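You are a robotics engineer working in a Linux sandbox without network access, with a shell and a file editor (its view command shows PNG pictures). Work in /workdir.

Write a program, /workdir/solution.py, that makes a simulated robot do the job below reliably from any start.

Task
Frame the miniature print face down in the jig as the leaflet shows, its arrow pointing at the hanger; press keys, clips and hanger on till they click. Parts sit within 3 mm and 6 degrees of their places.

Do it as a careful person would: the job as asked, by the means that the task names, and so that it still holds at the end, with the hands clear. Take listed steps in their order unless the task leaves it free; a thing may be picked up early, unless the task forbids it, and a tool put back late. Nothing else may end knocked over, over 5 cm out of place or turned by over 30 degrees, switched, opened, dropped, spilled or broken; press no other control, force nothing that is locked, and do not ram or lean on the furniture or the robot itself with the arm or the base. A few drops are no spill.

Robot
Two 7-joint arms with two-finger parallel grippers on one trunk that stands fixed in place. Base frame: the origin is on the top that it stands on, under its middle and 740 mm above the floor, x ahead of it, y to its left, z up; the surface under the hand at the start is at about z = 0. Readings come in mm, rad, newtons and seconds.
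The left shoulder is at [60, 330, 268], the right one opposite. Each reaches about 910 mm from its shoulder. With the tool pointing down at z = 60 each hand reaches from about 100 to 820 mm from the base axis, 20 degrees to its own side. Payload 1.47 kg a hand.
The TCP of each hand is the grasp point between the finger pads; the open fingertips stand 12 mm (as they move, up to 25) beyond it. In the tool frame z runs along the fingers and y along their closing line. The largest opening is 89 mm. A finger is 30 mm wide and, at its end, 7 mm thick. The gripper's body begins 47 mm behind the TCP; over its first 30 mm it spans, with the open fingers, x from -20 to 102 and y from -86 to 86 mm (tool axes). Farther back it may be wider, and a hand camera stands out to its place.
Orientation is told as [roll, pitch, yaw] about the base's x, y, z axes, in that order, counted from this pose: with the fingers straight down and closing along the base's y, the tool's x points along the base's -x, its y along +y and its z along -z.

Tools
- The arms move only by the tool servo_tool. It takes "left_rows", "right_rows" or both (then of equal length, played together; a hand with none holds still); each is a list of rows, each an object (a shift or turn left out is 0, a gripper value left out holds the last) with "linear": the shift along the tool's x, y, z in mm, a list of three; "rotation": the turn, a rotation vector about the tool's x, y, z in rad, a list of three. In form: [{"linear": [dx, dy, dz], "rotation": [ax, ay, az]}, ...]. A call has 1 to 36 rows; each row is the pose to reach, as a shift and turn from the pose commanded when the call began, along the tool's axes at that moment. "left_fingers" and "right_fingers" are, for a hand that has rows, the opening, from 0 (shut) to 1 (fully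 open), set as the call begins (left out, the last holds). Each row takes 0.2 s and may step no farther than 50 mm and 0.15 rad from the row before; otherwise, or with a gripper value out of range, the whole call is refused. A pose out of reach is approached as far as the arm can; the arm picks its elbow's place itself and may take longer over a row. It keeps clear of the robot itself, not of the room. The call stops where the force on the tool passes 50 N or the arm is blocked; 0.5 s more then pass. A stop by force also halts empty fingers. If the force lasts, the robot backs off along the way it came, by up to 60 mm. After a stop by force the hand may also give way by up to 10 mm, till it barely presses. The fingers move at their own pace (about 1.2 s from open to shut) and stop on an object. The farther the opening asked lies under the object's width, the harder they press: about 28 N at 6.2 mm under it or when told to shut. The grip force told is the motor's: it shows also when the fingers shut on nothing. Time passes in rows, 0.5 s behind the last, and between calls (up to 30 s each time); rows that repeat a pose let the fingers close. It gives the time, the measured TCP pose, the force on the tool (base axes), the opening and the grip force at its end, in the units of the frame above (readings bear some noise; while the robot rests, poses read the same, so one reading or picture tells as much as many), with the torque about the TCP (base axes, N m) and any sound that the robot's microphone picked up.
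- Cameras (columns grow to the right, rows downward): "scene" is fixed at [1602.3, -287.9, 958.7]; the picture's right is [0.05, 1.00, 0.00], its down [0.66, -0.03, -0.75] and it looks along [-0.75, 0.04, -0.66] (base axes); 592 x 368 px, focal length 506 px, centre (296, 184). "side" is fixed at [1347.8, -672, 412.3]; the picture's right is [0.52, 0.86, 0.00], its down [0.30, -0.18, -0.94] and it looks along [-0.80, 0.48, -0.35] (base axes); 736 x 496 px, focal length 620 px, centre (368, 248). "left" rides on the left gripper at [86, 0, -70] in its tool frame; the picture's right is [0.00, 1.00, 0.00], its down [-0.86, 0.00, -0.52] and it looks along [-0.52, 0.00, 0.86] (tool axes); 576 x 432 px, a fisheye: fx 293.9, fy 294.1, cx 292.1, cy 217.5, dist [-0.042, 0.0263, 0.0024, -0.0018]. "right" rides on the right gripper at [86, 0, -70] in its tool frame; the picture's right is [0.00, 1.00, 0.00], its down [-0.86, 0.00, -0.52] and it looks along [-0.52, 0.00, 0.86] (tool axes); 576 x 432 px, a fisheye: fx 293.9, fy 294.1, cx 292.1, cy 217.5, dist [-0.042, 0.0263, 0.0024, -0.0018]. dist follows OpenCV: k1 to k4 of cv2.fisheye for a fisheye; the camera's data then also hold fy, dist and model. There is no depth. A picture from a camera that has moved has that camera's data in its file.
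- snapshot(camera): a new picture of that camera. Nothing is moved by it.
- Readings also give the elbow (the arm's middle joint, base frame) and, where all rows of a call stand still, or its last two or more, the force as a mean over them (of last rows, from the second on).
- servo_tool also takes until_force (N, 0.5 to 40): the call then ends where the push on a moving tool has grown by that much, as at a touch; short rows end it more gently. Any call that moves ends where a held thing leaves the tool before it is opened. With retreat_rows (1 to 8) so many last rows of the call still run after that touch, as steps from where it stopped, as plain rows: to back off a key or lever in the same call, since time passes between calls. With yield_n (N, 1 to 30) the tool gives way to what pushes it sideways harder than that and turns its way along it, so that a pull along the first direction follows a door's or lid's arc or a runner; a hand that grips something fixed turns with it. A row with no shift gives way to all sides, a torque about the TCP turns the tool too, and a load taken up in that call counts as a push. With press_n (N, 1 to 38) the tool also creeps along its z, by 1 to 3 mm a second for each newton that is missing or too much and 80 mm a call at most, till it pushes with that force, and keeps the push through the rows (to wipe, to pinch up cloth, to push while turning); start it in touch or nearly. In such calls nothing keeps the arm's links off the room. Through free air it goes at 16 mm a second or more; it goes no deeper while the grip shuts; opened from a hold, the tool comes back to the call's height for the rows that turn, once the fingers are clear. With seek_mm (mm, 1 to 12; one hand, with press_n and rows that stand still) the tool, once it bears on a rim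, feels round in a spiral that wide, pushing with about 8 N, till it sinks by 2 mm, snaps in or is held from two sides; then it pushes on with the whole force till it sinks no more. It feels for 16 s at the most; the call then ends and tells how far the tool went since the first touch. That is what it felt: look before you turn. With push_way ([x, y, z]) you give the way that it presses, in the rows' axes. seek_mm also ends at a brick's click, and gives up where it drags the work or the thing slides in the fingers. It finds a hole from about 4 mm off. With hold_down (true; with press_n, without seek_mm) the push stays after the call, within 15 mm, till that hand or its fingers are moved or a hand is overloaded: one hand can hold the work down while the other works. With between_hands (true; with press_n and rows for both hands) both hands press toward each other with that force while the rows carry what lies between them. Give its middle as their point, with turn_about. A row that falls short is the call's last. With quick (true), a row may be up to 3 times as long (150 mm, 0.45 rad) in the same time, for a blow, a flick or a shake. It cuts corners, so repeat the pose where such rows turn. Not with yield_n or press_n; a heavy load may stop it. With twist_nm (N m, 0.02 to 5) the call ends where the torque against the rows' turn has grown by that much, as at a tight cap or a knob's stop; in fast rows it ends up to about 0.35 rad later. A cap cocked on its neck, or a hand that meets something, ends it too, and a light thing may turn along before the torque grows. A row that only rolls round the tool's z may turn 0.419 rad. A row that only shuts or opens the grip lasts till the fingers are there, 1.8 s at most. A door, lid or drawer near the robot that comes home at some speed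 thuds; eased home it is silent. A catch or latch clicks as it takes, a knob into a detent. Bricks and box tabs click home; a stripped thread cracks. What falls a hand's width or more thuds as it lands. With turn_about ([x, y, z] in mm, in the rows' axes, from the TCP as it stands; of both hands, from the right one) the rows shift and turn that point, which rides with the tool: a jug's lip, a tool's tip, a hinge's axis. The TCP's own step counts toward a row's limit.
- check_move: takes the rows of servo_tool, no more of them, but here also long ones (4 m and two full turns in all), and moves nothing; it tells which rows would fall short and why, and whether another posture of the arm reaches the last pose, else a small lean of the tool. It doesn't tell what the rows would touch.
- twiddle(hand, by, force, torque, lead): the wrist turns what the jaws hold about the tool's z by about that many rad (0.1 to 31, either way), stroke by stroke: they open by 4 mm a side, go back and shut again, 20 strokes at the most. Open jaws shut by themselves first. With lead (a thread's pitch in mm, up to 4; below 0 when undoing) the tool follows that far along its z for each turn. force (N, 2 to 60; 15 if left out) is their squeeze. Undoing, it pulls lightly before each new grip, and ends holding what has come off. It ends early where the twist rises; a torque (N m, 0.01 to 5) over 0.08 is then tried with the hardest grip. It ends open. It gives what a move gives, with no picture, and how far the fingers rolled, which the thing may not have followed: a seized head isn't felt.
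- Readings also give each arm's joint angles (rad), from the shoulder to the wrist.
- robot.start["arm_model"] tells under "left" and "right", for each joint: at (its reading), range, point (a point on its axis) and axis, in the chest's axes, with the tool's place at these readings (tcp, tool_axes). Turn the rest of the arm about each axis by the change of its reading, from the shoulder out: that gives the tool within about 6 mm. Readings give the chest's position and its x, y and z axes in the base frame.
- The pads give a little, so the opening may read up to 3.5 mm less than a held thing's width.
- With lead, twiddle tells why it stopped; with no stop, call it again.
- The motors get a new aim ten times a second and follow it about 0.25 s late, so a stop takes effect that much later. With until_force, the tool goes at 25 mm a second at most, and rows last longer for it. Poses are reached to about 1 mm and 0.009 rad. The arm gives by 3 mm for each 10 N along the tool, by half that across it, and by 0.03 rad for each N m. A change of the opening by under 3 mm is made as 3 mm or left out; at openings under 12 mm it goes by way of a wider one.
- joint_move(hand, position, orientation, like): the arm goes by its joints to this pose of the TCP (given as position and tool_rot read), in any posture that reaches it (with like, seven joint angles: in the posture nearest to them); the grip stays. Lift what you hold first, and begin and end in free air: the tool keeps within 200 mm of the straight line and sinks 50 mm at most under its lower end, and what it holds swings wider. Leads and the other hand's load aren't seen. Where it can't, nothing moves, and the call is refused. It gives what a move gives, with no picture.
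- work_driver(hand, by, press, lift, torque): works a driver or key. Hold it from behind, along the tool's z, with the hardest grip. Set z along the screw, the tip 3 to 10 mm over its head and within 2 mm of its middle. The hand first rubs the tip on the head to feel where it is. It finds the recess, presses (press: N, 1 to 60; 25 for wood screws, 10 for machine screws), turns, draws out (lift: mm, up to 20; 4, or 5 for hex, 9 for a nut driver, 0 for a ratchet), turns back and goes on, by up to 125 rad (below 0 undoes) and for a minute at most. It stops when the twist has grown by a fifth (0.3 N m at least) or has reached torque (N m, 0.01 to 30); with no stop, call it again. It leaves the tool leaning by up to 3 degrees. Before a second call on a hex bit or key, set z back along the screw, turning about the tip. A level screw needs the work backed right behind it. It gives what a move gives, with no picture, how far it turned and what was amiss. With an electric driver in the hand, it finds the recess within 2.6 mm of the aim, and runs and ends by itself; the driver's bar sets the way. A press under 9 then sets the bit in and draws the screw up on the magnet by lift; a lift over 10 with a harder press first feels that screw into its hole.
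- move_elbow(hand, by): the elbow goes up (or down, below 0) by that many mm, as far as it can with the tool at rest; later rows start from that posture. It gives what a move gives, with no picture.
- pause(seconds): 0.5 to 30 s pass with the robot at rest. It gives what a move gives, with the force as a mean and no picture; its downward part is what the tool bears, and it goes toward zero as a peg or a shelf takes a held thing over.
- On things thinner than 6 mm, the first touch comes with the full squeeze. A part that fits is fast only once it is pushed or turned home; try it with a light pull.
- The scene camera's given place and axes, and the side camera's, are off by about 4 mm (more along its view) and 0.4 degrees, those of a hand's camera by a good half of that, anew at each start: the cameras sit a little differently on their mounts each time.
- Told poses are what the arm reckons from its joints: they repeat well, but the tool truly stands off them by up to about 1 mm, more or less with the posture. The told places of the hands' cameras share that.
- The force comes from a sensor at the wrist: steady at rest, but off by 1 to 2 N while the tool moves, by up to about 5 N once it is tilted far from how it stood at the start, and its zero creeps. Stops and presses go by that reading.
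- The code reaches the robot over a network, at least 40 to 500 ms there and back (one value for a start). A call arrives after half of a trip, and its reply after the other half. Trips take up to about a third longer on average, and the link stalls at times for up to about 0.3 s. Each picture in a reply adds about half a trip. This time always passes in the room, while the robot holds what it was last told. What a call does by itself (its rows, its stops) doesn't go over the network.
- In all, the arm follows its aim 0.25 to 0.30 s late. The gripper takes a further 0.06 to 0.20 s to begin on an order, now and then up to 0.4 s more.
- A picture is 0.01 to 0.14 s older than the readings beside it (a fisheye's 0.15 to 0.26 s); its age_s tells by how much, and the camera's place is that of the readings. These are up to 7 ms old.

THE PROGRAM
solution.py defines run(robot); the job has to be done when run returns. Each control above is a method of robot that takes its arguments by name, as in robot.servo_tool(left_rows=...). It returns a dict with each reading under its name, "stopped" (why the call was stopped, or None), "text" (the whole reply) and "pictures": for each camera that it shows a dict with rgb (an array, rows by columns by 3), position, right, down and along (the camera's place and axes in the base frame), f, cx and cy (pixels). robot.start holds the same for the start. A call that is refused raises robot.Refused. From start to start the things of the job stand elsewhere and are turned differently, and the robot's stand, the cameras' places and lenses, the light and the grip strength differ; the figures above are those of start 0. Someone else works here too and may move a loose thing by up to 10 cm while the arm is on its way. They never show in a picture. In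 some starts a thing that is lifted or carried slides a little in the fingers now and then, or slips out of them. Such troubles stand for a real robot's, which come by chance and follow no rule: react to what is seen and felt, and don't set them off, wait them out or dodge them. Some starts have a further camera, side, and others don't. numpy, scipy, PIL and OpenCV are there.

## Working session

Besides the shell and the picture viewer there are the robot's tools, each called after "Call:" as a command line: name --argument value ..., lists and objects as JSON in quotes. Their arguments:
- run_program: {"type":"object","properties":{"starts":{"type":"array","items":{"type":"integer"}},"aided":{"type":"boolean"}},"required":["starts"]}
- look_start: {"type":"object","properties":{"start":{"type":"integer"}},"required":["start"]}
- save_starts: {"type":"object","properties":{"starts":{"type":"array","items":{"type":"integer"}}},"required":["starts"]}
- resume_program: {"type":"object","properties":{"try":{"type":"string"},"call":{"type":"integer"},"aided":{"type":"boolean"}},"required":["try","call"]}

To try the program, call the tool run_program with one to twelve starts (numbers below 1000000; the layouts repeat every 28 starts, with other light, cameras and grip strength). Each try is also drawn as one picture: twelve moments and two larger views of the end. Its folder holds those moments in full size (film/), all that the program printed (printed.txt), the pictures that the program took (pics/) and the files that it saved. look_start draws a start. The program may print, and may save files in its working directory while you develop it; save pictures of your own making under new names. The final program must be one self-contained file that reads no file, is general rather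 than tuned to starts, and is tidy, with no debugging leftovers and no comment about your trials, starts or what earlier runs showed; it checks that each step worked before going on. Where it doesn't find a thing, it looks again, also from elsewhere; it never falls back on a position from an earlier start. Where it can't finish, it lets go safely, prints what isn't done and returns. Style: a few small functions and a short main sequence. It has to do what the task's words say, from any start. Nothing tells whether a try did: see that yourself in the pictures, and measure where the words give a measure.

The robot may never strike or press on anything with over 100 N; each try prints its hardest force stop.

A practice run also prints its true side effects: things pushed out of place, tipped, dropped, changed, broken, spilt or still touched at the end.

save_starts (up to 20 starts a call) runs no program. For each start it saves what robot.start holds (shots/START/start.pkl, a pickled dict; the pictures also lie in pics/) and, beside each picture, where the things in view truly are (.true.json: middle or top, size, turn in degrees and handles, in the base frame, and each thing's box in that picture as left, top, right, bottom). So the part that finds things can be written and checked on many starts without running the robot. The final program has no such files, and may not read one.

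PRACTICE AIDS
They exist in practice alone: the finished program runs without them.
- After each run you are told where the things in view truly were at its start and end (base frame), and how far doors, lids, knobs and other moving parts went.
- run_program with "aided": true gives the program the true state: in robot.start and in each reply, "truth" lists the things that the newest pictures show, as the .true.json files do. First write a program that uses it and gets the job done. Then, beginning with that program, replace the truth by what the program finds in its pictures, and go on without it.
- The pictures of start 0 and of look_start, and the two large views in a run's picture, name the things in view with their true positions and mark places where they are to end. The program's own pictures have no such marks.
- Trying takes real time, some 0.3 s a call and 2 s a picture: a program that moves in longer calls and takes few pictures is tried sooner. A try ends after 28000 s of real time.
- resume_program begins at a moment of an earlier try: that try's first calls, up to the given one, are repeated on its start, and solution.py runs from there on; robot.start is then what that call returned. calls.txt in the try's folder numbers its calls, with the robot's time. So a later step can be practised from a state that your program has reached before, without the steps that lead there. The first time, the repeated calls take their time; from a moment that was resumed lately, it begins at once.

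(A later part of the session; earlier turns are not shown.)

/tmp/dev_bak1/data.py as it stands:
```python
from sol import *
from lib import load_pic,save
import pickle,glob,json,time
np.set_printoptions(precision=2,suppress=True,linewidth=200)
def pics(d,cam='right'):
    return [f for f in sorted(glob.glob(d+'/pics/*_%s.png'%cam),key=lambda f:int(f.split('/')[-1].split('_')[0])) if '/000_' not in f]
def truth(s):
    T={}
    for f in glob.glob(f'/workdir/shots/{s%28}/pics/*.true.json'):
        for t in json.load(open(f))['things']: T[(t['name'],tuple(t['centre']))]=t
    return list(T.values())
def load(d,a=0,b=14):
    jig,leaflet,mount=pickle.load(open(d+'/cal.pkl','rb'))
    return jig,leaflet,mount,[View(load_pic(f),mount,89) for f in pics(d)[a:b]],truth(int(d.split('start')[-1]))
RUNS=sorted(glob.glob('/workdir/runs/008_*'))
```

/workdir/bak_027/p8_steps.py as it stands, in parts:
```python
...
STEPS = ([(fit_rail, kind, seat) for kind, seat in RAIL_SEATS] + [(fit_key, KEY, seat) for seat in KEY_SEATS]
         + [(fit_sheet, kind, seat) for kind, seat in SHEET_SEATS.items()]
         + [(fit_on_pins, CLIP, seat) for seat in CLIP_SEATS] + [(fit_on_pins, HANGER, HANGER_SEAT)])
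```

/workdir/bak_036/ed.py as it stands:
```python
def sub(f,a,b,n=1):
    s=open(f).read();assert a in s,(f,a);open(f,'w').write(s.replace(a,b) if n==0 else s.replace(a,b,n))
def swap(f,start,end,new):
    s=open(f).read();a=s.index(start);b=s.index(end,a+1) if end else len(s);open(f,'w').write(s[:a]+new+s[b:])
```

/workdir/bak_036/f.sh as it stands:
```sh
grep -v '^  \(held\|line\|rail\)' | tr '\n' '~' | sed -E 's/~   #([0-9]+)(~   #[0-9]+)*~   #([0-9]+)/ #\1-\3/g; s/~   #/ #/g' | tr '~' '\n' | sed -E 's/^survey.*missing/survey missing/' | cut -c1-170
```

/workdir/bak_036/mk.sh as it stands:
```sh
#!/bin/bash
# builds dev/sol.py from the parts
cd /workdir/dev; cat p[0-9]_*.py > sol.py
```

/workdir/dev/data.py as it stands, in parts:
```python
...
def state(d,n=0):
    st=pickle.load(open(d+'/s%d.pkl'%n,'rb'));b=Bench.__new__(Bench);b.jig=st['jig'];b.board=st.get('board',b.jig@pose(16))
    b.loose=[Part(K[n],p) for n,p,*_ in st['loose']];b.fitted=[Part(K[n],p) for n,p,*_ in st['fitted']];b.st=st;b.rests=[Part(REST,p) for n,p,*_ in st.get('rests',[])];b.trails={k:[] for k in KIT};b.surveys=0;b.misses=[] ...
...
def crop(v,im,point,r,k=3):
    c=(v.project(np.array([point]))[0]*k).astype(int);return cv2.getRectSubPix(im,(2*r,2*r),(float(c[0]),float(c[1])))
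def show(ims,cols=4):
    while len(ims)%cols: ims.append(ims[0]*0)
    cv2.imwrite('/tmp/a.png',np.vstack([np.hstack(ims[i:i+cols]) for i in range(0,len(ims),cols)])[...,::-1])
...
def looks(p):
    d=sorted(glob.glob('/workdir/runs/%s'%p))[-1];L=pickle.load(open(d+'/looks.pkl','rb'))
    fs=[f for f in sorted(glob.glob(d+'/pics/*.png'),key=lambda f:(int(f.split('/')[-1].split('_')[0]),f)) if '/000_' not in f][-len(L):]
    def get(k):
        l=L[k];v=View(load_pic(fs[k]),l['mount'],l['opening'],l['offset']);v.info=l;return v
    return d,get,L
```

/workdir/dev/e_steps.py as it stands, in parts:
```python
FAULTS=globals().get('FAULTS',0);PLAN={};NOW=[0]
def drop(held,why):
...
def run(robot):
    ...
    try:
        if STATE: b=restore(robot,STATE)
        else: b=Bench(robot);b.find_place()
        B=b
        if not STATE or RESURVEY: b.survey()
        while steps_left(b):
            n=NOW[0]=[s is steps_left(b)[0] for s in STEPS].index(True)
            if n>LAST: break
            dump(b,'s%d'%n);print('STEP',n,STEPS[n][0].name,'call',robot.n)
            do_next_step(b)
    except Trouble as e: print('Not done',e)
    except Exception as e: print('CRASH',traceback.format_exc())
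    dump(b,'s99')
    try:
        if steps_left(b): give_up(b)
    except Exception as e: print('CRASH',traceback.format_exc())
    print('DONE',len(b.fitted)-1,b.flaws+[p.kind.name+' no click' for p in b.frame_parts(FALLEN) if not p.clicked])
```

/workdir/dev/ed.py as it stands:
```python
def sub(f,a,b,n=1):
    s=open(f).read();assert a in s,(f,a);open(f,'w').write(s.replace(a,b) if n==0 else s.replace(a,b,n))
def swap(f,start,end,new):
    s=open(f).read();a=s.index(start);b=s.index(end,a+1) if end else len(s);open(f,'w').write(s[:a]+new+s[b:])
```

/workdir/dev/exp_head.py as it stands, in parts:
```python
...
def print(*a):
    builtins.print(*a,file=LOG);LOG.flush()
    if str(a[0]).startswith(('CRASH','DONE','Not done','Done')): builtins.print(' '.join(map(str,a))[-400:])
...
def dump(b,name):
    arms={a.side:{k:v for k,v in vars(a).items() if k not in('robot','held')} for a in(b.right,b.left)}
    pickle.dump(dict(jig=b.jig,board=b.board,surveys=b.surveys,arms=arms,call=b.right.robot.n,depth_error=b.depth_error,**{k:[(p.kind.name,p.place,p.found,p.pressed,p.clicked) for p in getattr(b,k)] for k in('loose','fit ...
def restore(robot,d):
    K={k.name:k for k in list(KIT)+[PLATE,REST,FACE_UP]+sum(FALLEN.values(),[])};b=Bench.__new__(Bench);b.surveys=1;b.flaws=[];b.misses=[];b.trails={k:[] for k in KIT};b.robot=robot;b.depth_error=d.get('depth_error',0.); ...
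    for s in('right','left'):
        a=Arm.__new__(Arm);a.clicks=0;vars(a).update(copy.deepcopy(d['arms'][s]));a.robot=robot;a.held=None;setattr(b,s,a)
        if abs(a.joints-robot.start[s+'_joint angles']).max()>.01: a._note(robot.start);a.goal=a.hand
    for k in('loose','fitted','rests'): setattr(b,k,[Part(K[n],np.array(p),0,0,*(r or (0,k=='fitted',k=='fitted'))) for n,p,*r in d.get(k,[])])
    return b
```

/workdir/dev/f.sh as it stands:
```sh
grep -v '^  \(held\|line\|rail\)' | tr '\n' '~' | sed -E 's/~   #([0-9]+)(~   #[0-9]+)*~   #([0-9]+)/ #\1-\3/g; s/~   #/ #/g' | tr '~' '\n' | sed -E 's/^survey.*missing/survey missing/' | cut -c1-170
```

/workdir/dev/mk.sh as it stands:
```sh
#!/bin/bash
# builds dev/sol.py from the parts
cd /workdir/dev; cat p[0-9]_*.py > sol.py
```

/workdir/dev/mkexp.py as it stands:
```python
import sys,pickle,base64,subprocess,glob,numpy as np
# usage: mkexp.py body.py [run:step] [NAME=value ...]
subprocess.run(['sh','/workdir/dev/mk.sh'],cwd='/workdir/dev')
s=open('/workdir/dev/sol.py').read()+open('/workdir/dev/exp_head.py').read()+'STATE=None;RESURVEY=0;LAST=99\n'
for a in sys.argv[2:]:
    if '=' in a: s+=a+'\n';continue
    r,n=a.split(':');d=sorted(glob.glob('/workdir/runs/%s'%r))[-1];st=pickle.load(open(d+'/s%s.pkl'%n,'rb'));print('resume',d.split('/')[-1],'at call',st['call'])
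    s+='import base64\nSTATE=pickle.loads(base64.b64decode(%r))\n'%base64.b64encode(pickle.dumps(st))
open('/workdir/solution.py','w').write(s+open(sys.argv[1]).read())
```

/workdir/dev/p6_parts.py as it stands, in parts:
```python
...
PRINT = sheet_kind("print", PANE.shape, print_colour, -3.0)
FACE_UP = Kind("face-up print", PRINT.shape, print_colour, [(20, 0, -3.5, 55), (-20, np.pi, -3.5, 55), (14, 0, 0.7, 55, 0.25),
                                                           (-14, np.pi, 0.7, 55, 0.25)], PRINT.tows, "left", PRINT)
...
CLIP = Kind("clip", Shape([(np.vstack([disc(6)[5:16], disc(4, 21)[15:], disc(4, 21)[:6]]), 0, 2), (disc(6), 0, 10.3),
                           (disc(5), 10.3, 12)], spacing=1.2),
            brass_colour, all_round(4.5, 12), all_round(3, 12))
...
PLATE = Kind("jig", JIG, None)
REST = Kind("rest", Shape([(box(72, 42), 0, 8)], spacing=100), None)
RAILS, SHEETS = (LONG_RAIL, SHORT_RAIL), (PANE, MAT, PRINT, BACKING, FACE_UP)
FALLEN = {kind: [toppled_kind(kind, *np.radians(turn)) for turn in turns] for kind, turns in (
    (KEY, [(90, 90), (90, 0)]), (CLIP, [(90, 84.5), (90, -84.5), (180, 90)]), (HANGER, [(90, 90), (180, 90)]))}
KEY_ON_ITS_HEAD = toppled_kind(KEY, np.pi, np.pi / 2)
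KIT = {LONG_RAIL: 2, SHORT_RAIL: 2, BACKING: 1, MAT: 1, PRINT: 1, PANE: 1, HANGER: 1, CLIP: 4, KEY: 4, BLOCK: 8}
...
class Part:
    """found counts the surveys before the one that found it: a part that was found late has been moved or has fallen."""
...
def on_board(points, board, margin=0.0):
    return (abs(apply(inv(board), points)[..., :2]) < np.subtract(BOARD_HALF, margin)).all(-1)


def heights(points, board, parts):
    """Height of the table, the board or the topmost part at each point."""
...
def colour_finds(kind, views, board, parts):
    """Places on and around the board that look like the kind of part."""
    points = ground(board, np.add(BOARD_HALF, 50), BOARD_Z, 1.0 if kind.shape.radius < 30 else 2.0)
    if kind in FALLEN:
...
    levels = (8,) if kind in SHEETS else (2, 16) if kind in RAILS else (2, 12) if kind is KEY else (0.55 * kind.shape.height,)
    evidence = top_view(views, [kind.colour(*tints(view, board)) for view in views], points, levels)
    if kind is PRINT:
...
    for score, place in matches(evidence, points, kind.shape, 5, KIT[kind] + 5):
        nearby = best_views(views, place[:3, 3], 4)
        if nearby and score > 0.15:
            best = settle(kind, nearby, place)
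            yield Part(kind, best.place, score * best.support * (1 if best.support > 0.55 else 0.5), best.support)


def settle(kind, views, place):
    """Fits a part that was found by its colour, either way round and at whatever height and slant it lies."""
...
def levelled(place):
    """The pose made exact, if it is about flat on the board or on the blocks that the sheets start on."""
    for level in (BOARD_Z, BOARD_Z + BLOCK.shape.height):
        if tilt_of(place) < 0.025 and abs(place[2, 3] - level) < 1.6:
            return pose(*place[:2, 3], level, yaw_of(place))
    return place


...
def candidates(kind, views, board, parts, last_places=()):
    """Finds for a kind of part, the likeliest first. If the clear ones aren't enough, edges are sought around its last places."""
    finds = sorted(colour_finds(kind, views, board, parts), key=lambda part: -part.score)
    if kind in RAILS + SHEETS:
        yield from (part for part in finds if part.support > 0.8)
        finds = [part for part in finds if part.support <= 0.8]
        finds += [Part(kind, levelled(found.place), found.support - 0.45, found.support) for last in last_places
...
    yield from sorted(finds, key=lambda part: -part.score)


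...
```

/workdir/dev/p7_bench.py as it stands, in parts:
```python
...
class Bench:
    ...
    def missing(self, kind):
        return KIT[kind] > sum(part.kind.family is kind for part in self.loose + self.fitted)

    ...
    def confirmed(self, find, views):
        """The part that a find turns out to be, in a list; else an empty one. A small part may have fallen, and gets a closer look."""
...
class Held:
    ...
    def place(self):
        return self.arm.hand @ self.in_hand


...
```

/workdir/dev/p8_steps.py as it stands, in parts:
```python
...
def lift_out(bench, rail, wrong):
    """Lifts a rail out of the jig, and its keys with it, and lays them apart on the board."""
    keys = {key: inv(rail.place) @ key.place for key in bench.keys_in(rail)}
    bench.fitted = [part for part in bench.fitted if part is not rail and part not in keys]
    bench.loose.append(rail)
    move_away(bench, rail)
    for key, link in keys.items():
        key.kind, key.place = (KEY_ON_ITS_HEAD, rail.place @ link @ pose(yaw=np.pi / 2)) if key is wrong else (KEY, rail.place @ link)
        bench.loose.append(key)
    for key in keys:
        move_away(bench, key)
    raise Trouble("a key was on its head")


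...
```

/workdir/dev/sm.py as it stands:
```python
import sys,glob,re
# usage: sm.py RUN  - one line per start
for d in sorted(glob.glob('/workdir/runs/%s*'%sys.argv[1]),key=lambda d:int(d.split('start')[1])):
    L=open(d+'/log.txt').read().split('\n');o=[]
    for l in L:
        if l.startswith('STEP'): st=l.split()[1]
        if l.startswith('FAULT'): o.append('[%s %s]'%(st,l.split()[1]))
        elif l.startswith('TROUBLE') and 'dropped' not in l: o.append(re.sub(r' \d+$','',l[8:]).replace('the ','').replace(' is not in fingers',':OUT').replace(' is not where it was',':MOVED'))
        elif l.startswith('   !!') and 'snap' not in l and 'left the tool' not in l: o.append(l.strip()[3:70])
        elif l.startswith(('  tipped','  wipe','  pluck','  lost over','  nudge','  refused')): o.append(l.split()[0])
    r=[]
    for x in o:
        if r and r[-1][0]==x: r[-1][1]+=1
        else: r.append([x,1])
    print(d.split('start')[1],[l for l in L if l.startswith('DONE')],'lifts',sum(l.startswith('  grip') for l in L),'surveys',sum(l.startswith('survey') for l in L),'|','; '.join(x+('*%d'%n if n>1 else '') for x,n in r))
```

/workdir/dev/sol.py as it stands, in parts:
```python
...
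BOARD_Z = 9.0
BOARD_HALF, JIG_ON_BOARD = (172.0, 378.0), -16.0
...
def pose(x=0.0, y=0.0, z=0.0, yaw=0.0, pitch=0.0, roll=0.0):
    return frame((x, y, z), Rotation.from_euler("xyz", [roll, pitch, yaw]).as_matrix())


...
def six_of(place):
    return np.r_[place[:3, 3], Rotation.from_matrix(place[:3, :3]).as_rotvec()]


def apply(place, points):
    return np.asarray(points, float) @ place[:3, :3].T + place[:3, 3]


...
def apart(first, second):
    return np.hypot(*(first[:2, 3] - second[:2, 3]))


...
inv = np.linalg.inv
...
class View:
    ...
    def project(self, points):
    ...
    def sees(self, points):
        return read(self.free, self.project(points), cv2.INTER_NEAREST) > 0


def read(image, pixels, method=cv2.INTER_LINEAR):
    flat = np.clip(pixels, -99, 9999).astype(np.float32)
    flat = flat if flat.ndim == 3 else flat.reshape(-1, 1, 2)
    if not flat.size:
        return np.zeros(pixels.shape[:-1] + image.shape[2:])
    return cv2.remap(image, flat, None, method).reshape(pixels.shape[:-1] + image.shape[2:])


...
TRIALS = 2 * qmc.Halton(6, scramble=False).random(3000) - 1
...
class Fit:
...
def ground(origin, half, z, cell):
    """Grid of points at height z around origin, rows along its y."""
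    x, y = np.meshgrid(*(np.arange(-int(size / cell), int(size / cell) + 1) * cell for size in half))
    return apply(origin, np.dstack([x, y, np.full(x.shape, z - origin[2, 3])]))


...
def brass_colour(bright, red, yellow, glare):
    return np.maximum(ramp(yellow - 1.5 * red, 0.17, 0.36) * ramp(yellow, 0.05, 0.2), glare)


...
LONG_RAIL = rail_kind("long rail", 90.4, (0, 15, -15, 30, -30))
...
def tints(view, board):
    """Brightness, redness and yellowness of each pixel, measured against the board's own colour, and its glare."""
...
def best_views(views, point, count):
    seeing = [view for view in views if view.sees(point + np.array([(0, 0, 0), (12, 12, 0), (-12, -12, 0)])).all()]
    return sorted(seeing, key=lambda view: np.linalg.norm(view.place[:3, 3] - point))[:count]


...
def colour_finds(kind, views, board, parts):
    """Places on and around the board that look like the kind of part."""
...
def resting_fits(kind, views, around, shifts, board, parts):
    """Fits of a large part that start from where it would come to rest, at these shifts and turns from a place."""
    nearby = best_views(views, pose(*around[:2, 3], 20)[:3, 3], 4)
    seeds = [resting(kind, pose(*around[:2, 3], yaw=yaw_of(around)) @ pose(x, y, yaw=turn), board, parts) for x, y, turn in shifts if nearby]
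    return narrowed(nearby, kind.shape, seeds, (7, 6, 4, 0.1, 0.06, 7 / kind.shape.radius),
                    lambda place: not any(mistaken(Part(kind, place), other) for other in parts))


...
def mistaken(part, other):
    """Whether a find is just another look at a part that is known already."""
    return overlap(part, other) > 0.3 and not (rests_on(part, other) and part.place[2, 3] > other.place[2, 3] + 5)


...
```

View /tmp/a.png

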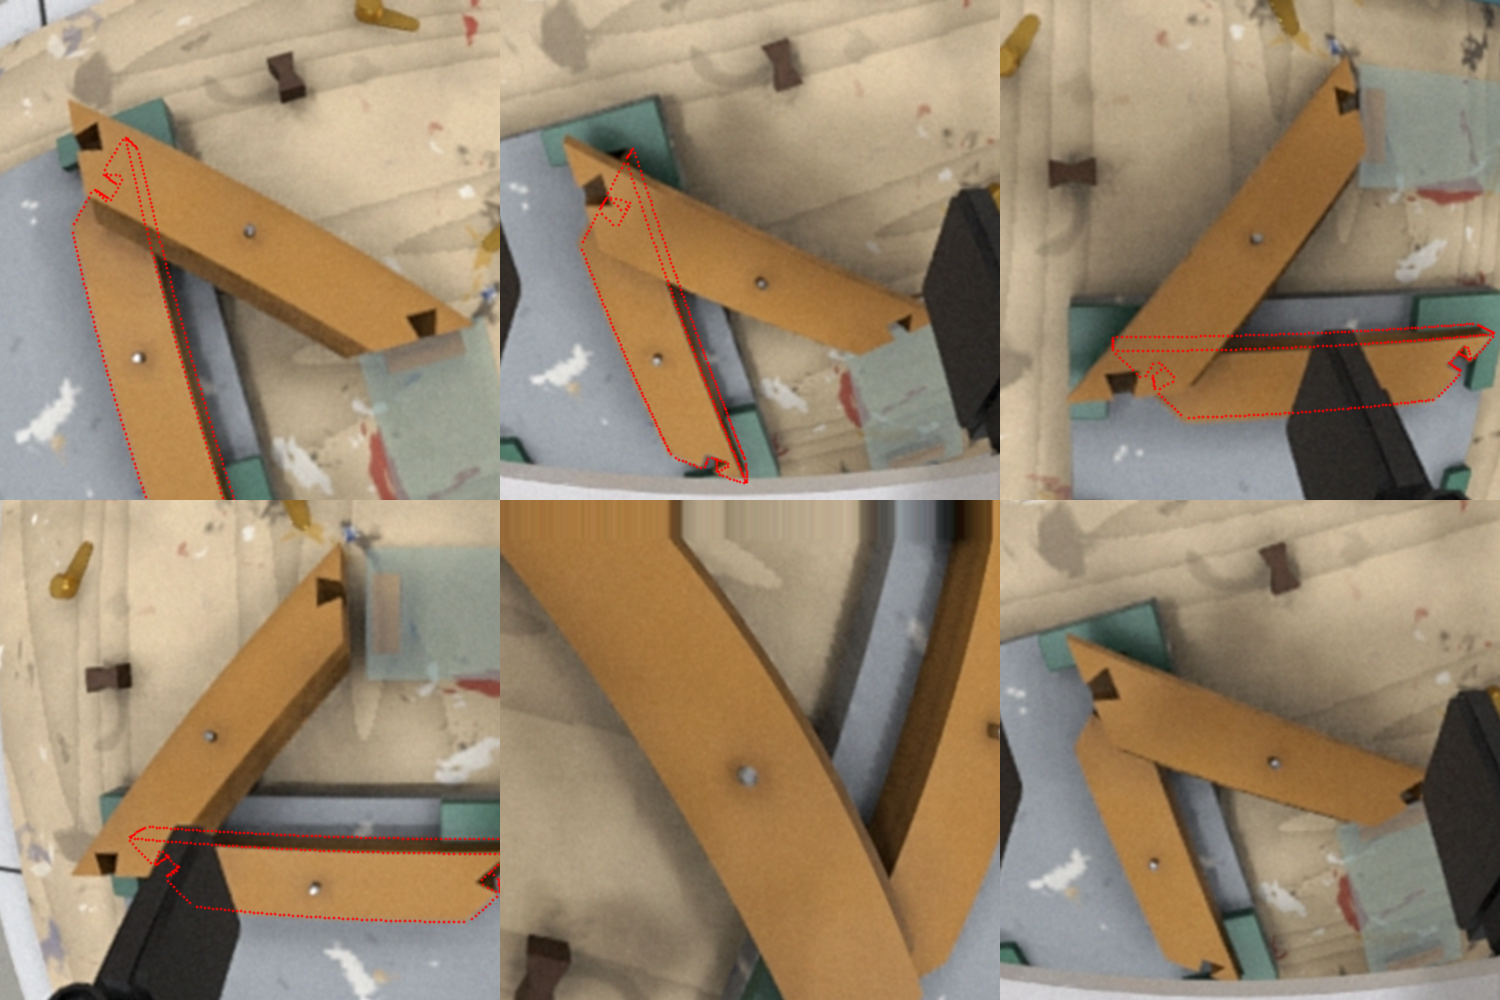

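```bash
cd /workdir/dev; cat > t2.py <<'E'
from data import *
d,get,L=looks('036_start48');ims=[]
for k0 in(26,44,98,111,131):
    b=state(d,1);b.surveys=1;V=[get(i) for i in range(k0,k0+10)]
    b.loose=[p for p in b.loose if p.kind is not LONG_RAIL];P=b.loose+b.fitted
    for f in colour_finds(LONG_RAIL,V,b.board,P):
        if any(mistaken(f,o) for o in P): continue
        t=time.time();R=resting_fits(LONG_RAIL,V,f.place,TRIALS[:24,:3]*(16,14,0.15),b.board,P)
        r=max(R,key=lambda r:r.support,default=None)
        print(k0,'%.2f %.2f'%(f.score,f.support),six_of(inv(b.jig)@f.place)*S,r and('%.2f'%r.support,six_of(inv(b.jig)@r.place)*S),'%.0fs'%(time.time()-t))
E
python3 t2.py
```

```text
26 0.07 0.40 [ 33.69 -98.81  15.02  -7.95  -7.83  43.34] ('0.67', array([ 31.55, -91.7 ,  23.49,  11.4 ,  -4.95,  45.06])) 7s
44 0.06 0.35 [ 31.33 -93.92  13.59   9.68   5.43  43.55] ('0.70', array([ 31.74, -92.81,  24.63,  11.2 ,  -4.46,  45.02])) 7s
44 0.06 0.42 [-64.01 284.45  11.28   0.65  -8.48   3.95] ('0.32', array([-61.92, 291.54,  14.97,  -3.05,   1.13,   8.65])) 7s
98 0.08 0.36 [ 38.03 -94.51  11.77  11.38   7.47  51.09] ('0.63', array([ 38.03, -97.99,  20.36,  14.91,  -6.34,  49.24])) 8s
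98 0.06 0.37 [   1.65 -141.78    7.39   12.19   -7.04   49.38] ('0.40', array([  11.98, -129.46,   10.5 ,   13.33,   -6.93,   49.15])) 6s
111 0.12 0.42 [  32.32 -104.76   14.61   11.42   -3.29   49.37] ('0.59', array([ 39.39, -97.24,  18.9 ,  14.09,  -6.64,  49.05])) 7s
111 0.05 0.35 [  -2.62 -147.     11.26   10.96    1.02   50.58] ('0.34', array([  -9.24, -154.82,   11.62,   10.36,    4.12,   50.7 ])) 6s
131 0.08 0.37 [ 35.97 -99.69  12.55   8.31   1.27  49.91] ('0.79', array([ 37.19, -99.23,  20.19,  14.48,  -6.4 ,  49.28])) 6s
131 0.04 0.26 [   1.69 -144.92    8.83    2.37    6.38 -124.28] ('0.33', array([  11.08, -129.99,   11.54,    8.13,   17.6 , -128.68])) 6s
```

```bash
cd /workdir/dev; python3 - <<'E'
from ed import *
sub('p6_parts.py','''        finds += [Part(kind, levelled(found.place), found.support - 0.45, found.support) for last in last_places
                  for found in resting_fits(kind, views, last, TRIALS[:140, :3] * (40, 35, 0.5), board, parts)]
''','''        searches = [(last, TRIALS[:140, :3] * (40, 35, 0.5)) for last in last_places]
        searches += [(part.place, TRIALS[:24, :3] * (16, 14, 0.15)) for part in finds if last_places and not any(mistaken(part, other) for other in parts)]
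        finds += [Part(kind, levelled(found.place), found.support - (0.28 if kind in RAILS else 0.45), found.support)
                  for around, shifts in searches for found in resting_fits(kind, views, around, shifts, board, parts)]
''')
sub('p6_parts.py',"edges are sought around its last places.","edges are sought around the others and its last places.")
E
sh mk.sh; sed -n '/^STEP 13 /,/^STEP 14/p' ../runs/036_start43/log.txt | cut -c1-170 | sed 's/^survey.*missing/survey missing/' | sh f.sh | grep -B1 "examine\|put down\|lost" | grep -v "^--"| head -50
```

```text
TROUBLE dropped 1210 #287
  lost at [ 521.39 -239.15   74.24] #288-297
gone [] #298-300
  examine 3 [ 527.31 -259.16   40.37] [40.] fallen clip 0.87/0.87 [ 527.98 -260.77   40.81] tilt 0.00
  spot 2.2922336018964975
  put down [  37. -126.] -1.9659656419092943 #303-312
gone ['fallen clip'] #313-315
  examine 3 [304.79   9.55  17.  ] [ 9. 18.] fallen clip 0.58/0.58 [302.91   8.89   7.83] tilt 0.00 #316-318
  examine 3 [303.36   8.34  17.  ] [ 9. 18.] fallen clip 0.54/0.60 [303.17   8.88   7.  ] tilt 0.06 #319-321
  examine 3 [ 711.92 -212.03   20.71] [ 9. 21.] clip 0.82/0.82 [ 710.82 -201.26    9.16] tilt 0.00 #322-324
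  examine 3 [ 552.79 -286.06   53.14] [40. 53.] clip 0.80/0.80 [ 559.83 -291.64   41.04] tilt 0.00 #325-327
  examine 3 [ 498.84 -135.7    20.99] [ 9. 21.] clip 0.89/0.89 [ 490.21 -135.08    9.07] tilt 0.00 #328-330
  examine 3 [ 693.29 -697.23    0.  ] [0.] clip 0.00/0.00 [ 686.43 -703.      0.  ] tilt 0.00 #331-333
  examine 3 [ 693.22 -696.98    0.  ] [0.] clip 0.00/0.01 [ 689.51 -706.85    0.03] tilt 0.00
```

```bash
cd /workdir/dev; sed -n '/^STEP 13 /,/^STEP 14/p' ../runs/036_start43/log.txt | cut -c1-150 | sed 's/^survey.*missing/survey missing/' | sh f.sh | sed -n '18,60p' | grep -v "  clip 0.[89]"; cat > t3.py <<'E'
from data import *
d,get,L=looks('036_start43');ims=[];b=state(d,13)
p=apply(b.jig,(37,-126,5));print(p)
for k in range(303,313):
    v=get(k)
    if v.sees(p[None])[0]: ims.append(crop(v,cv2.resize(v.rgb.astype(np.uint8),None,fx=3,fy=3,interpolation=cv2.INTER_CUBIC),p,150,3))
ims=ims[:4]
for k in range(313,317):
    v=get(k);ims.append(crop(v,cv2.resize(v.rgb.astype(np.uint8),None,fx=3,fy=3,interpolation=cv2.INTER_CUBIC),np.array([303,9,10.]),150,3))
show(ims,4)
E
python3 t3.py
```

```text
  examine 3 [ 552.79 -286.06   53.14] [40. 53.] clip 0.80/0.80 [ 559.83 -291.64   41.04] tilt 0.00 #325-327
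  examine 3 [ 498.84 -135.7    20.99] [ 9. 21.] clip 0.89/0.89 [ 490.21 -135.08    9.07] tilt 0.00 #328-330
  examine 3 [ 693.29 -697.23    0.  ] [0.] clip 0.00/0.00 [ 686.43 -703.      0.  ] tilt 0.00 #331-333
  examine 3 [ 693.22 -696.98    0.  ] [0.] clip 0.00/0.01 [ 689.51 -706.85    0.03] tilt 0.00
survey missing ['clip'] #334
  pick clip support 0.93 [ 0.18 -0.11  0.04  0.02] cost 0.0 tilt 0.0 width 12 twist 0.005
  grip 12.5 28.2 [ 0.44 -0.17 -0.34] twist 0.003 #335-339
  down 0.04411254975572376 [-0.3   0.35] #340
  result clip 0.86/126 [-0.58 -0.27  0.4  -0.12  0.16  1.29]
  top [0.68 0.6  0.2 ]
  press 14 [ 501.9 -230.2   77.7] [-2.7  0.7 14.1]
   !! ['heard: snap']
  press 22 [ 501.  -230.2   76.4] [-1.6  1.2 21.8] #341
  result clip 0.83/126 [ 0.29 -0.9   1.6  -0.22  0.12  1.1 ]
STEP 14 clip call 1418
[ 645.65 -324.6    14.  ]
```

View /tmp/a.png

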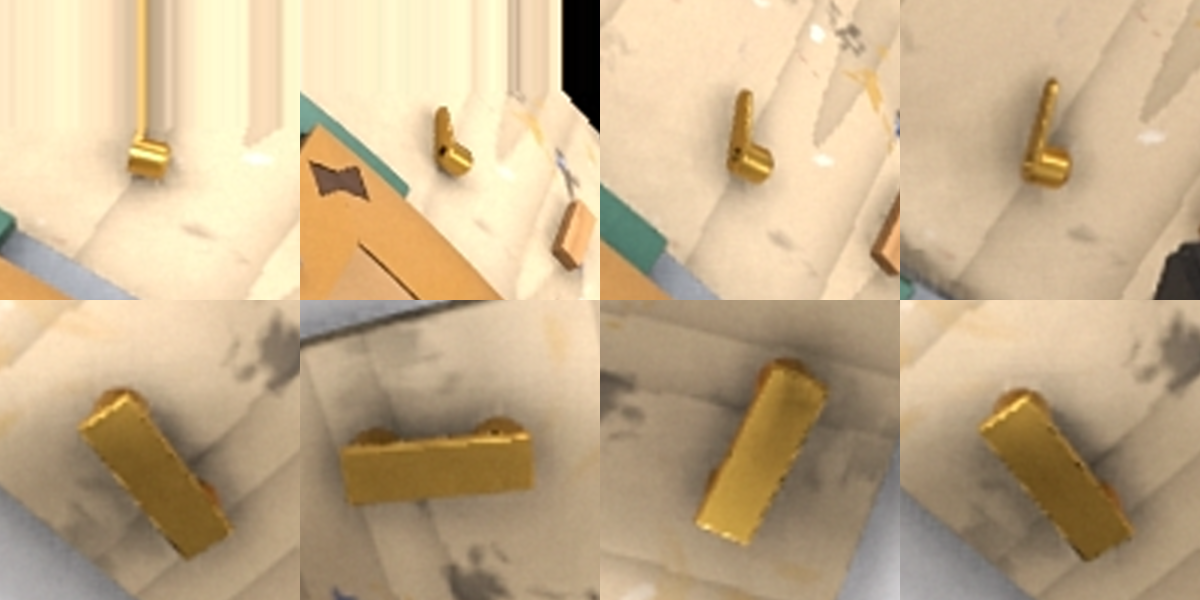

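```bash
cd /workdir/dev; cat > t3.py <<'E'
from data import *
d,get,L=looks('036_start43');ims=[];b=state(d,13)
p=apply(b.jig,(37,-126,5));V=[get(k) for k in range(303,313)]
for v in best_views(V,p,4):
    T=tints(v,b.board);pts=apply(b.board,ground(pose(),BOARD_HALF,0,5.).reshape(-1,3));pts=pts[v.sees(pts)]
    print(np.percentile(read(v.rgb[...,:2].min(2),v.project(pts)),(25,50,75,90)))
    ims.append(np.vstack([v.rgb.astype(np.uint8)[::2,::2]]+[np.dstack([np.uint8(255*x[::2,::2])]*3) for x in(T[3],brass_colour(*T[:3],0*T[3]))]))
show(ims,4)
import os
for f in sorted(glob.glob('/workdir/runs/03[56]*')):
    d,get,L=looks(f.split('/')[-1]);b=state(d,0);o=[]
    for k in range(6,16):
        v=get(k);pts=apply(b.board,ground(pose(),BOARD_HALF,0,5.).reshape(-1,3));pts=pts[v.sees(pts)];x=read(v.rgb[...,:2].min(2),v.project(pts));o.append((np.median(x),np.mean(x>240)))
    print(f[-11:],np.max(o,0),end='; ')
E
python3 t3.py
```

```text
[157.83 199.54 219.   228.91]
[156.01 195.8  222.05 234.85]
[150.   195.74 211.73 221.2 ]
[187.07 201.9  215.97 225.61]
035_start28 [184.17   0.02]; 035_start29 [185.91   0.07]; 035_start30 [164.77   0.  ]; 035_start31 [174.91   0.01]; 035_start32 [172.87   0.01]; 035_start33 [183.85   0.01]; 035_start34 [163.   0.]; 035_start35 [108.06   0.  ]; 035_start36 [175.5    0.03]; 035_start37 [158.66   0.  ]; 035_start39 [175.5    0.01]; 035_start47 [177.63   0.02]; 036_start29 [187.64   0.06]; 036_start40 [171.45   0.02]; 036_start41 [188.16   0.05]; 036_start42 [170.61   0.02]; 036_start43 [192.12   0.02]; 036_start44 [166.44   0.  ]; 036_start45 [178.13   0.03]; 036_start46 [186.41   0.02]; 036_start48 [176.45   0.01]; 036_start49 [162.53   0.01]; 036_start50 [155.34   0.  ]; 036_start51 [172.     0.01]; 
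```

View /tmp/a.png

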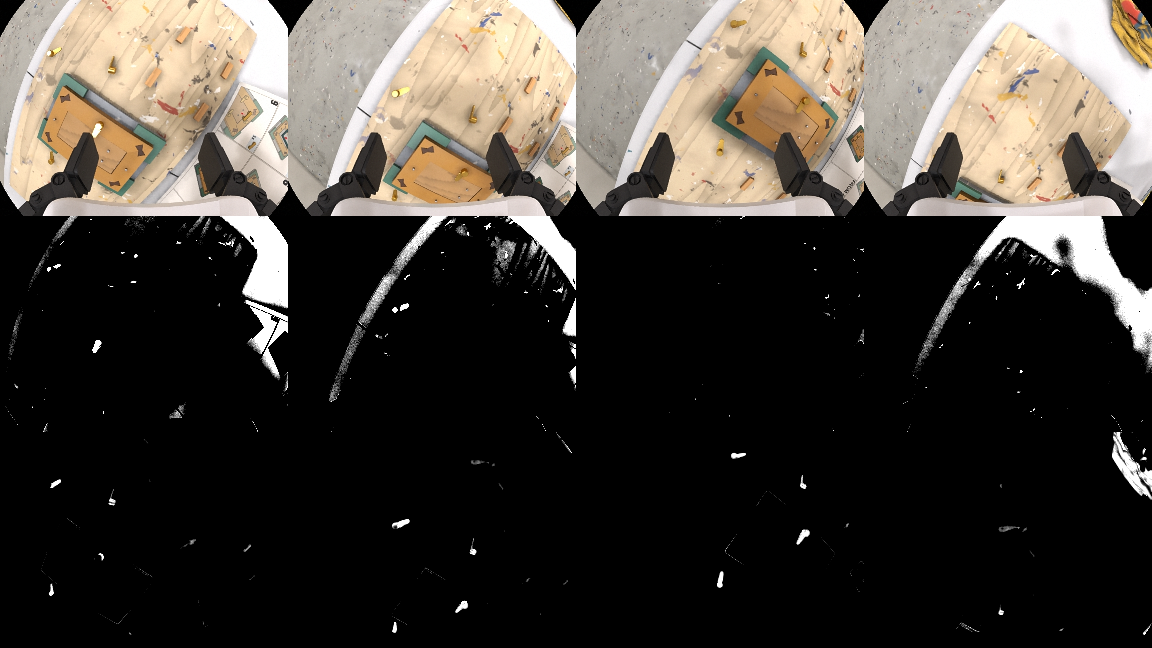

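```bash
cd /workdir/dev; python3 - <<'E'
from ed import *
sub('p6_parts.py','''        points[..., 2] = cv2.medianBlur(np.float32(heights(points, board, parts)), 5)
''','''        points[..., 2] = cv2.medianBlur(np.float32(heights(points, board, [part for part in parts if part.kind.family not in FALLEN])), 5)
''')
sub('p6_parts.py','''    if kind is PRINT:
        evidence *= on_board(points, board, 6)
''','''    if kind is PRINT:
        evidence *= on_board(points, board, 6)
    if kind in FALLEN:
        known = heights(points, board, [part for part in parts if part.kind.colour is kind.colour]) > BOARD_Z
        evidence *= 1 - cv2.dilate(np.uint8(known), np.ones((7, 7)))
''')
sub('p6_parts.py','"""Places on and around the board that look like the kind of part."""','"""Places on and around the board that look like the kind of part, other than those of small parts that are known."""')
E
sh mk.sh; cat > t3.py <<'E'
from data import *
d,get,L=looks('036_start43');ims=[];b=state(d,13)
p=apply(b.jig,(37,-126,5));V=[get(k) for k in range(303,313)]
b1=state(d,14);P=[q for q in b1.loose]+b.fitted
P+=[q for q in b.loose if q.kind is CLIP and apart(q.place,pose(490,-135))<9]
for f in candidates(CLIP,V,b.board,P): print('%.2f %.2f'%(f.score,f.support),f.place[:3,3])
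# regression of the first survey
for f in sorted(glob.glob('/workdir/runs/03[56]*'))[::2]:
    d,get,L=looks(f.split('/')[-1]);b=state(d,0);old=b.loose;b.loose=[];V=[get(k) for k in range(6,16)]
    for kind in KIT:
        if kind in FALLEN:
            for find in candidates(kind,V,b.board,b.loose+b.fitted):
                b.loose+=b.confirmed(find,V)
                if not b.missing(kind): break
        else: b.loose+=[p for p in old if p.kind.family is kind]
    sm=[p for p in b.loose if p.kind in FALLEN]
    print(f[-11:],len(sm),'%.2f'%min(p.score for p in sm),'%.1f'%max(min(apart(p.place,q.place) for q in old if q.kind is p.kind) for p in sm),end='; ',flush=True)
E
python3 t3.py
```

```text
0.66 0.89 [ 711.06 -201.12    9.  ]
0.38 0.57 [ 714.53 -219.25    9.  ]
0.02 0.08 [ 971.89 -391.64   -0.08]
0.00 0.00 [ 883.58 -503.55   -0.06]
0.00 0.00 [ 686.43 -703.      0.  ]
0.00 0.00 [ 699.19 -690.3     0.  ]
0.00 0.00 [ 957.92 -432.85    0.  ]
0.00 0.00 [ 971.39 -419.44    0.  ]
0.00 0.00 [ 916.1  -474.46    0.  ]
035_start28 9 0.35 0.0; 035_start30 9 0.54 0.0; 035_start32 9 0.55 0.0; 035_start34 9 0.48 0.0; 035_start36 8 0.33 0.0; 035_start39 9 0.44 0.0; 036_start29 9 0.53 0.0; 036_start41 9 0.52 0.0; 036_start43 9 0.41 0.0; 036_start45 9 0.55 0.0; 036_start48 9 0.44 0.0; 036_start50 9 0.55 0.0; 
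```

```bash
cd /workdir/dev; python3 - <<'E'
from ed import *
sub('p6_parts.py','''kind.shape, 5, KIT[kind] + 5):
        nearby = best_views(views, place[:3, 3], 4)
        if nearby and score > 0.15:
            best = settle(kind, nearby, place)
            yield''','''kind.shape, 5, KIT[kind] + (25 if kind in FALLEN else 5)):
        best = settle(kind, best_views(views, place[:3, 3], 4), place) if score > 0.15 else Fit(place)
        if best.support > 0.1:
            yield''')
E
sh mk.sh; grep -m1 ^survey ../runs/035_start36/log.txt; sed -i 's/\[::2\]:/[8:9]:/' t3.py; cat >> t3.py <<'E'
print([(p.kind.name,p.place[:3,3]) for p in sm])
for kind in FALLEN:
    if b.missing(kind):
        for f in candidates(kind,V,b.board,b.loose+b.fitted): print(kind.name,'%.2f %.2f'%(f.score,f.support),f.place[:3,3])
E
python3 t3.py
```

```text
survey long rai:0.72 long rai:0.72 short ra:0.71 short ra:0.67 backing:0.68 mat:0.75 face-up :0.55 pane:0.56 hanger:0.33 clip:0.59 clip:0.59 clip:0.58 key:0.60 key:0.59 key:0.59 key:0.54 missing ['clip']
0.66 0.89 [ 711.06 -201.12    9.  ]
0.38 0.57 [ 714.53 -219.25    9.  ]
0.28 0.68 [ 641.87 -322.42    9.  ]
0.08 0.46 [ 915.32 -400.18    9.  ]
0.07 0.37 [ 902.06 -390.15    9.  ]
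0.05 0.29 [457.73  45.97   9.  ]
0.04 0.22 [ 717.5  -656.09   -0.32]
0.04 0.22 [ 600.04 -578.44   -0.42]
0.04 0.18 [ 737.42 -642.43   -0.19]
0.04 0.18 [ 721.29 -653.07   -0.09]
0.04 0.17 [ 961.86 -381.     -0.01]
035_start36 8 0.33 0.0; [('hanger', array([287.53,   7.5 ,   9.  ])), ('clip', array([ 813.27, -356.99,    9.  ])), ('clip', array([ 693.15, -290.67,    9.  ])), ('clip', array([380.49, -94.32,   9.  ])), ('key', array([ 647.73, -188.95,    9.  ])), ('key', array([ 594.14, -132.36,    9.  ])), ('key', array([474.55, -38.42,   9.  ])), ('key', array([ 690.74, -167.08,    9.  ]))]
clip 0.10 0.49 [ 411.36 -174.46   18.68]
clip 0.10 0.51 [ 423.1  -186.78   18.61]
clip 0.08 0.39 [ 396.29 -162.24   18.93]
clip 0.06 0.45 [ 390.68 -154.44   18.74]
clip 0.05 0.44 [ 412.33 -206.15   17.  ]
clip 0.05 0.49 [ 400.29 -217.93   17.  ]
clip 0.05 0.49 [ 390.41 -227.85   17.  ]
clip 0.04 0.45 [ 327.77 -248.16   18.69]
clip 0.04 0.50 [ 800.73 -354.86    9.  ]
clip 0.03 0.38 [ 314.51 -235.01   18.83]
clip 0.03 0.34 [ 428.46 -198.17    9.  ]
```

```bash
cd /workdir/dev; python3 - <<'E'
from ed import *
sub('p6_parts.py','''    yield from sorted(finds, key=lambda part: -part.score)
''','''    yield from sorted(finds, key=lambda part: -part.score)[:10]
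''')
sub('e_steps.py',"dump(b,'s%d'%n);print('STEP',n,STEPS[n][0].name,'call',robot.n)","m=n+100*SEEN.count(n);SEEN.append(n);dump(b,'s%d'%m);print('STEP',m,STEPS[n][0].name,'call',robot.n)")
sub('e_steps.py',"PLAN={};","PLAN={};SEEN=[];")
sub('exp_head.py',"+[PLATE,REST,FACE_UP]+sum(FALLEN.values(),[])}","+[PLATE,REST,FACE_UP]+sum(FALLEN.values(),[])};K['head']=KEY_ON_ITS_HEAD")
sub('sm.py',"'  refused'))","'  refused','  lift out'))")
sub('p8_steps.py','''    keys = {key: inv(rail.place)''','''    print('  lift out', rail.kind.name)
    keys = {key: inv(rail.place)''')
E
python3 mkexp.py e_steps.py FAULTS=1 LAST=8 "FIXED=lambda R,c:{c([4,5,6,7]):c(['transit','lift','topple'])}"
```

```text
(no output)
```

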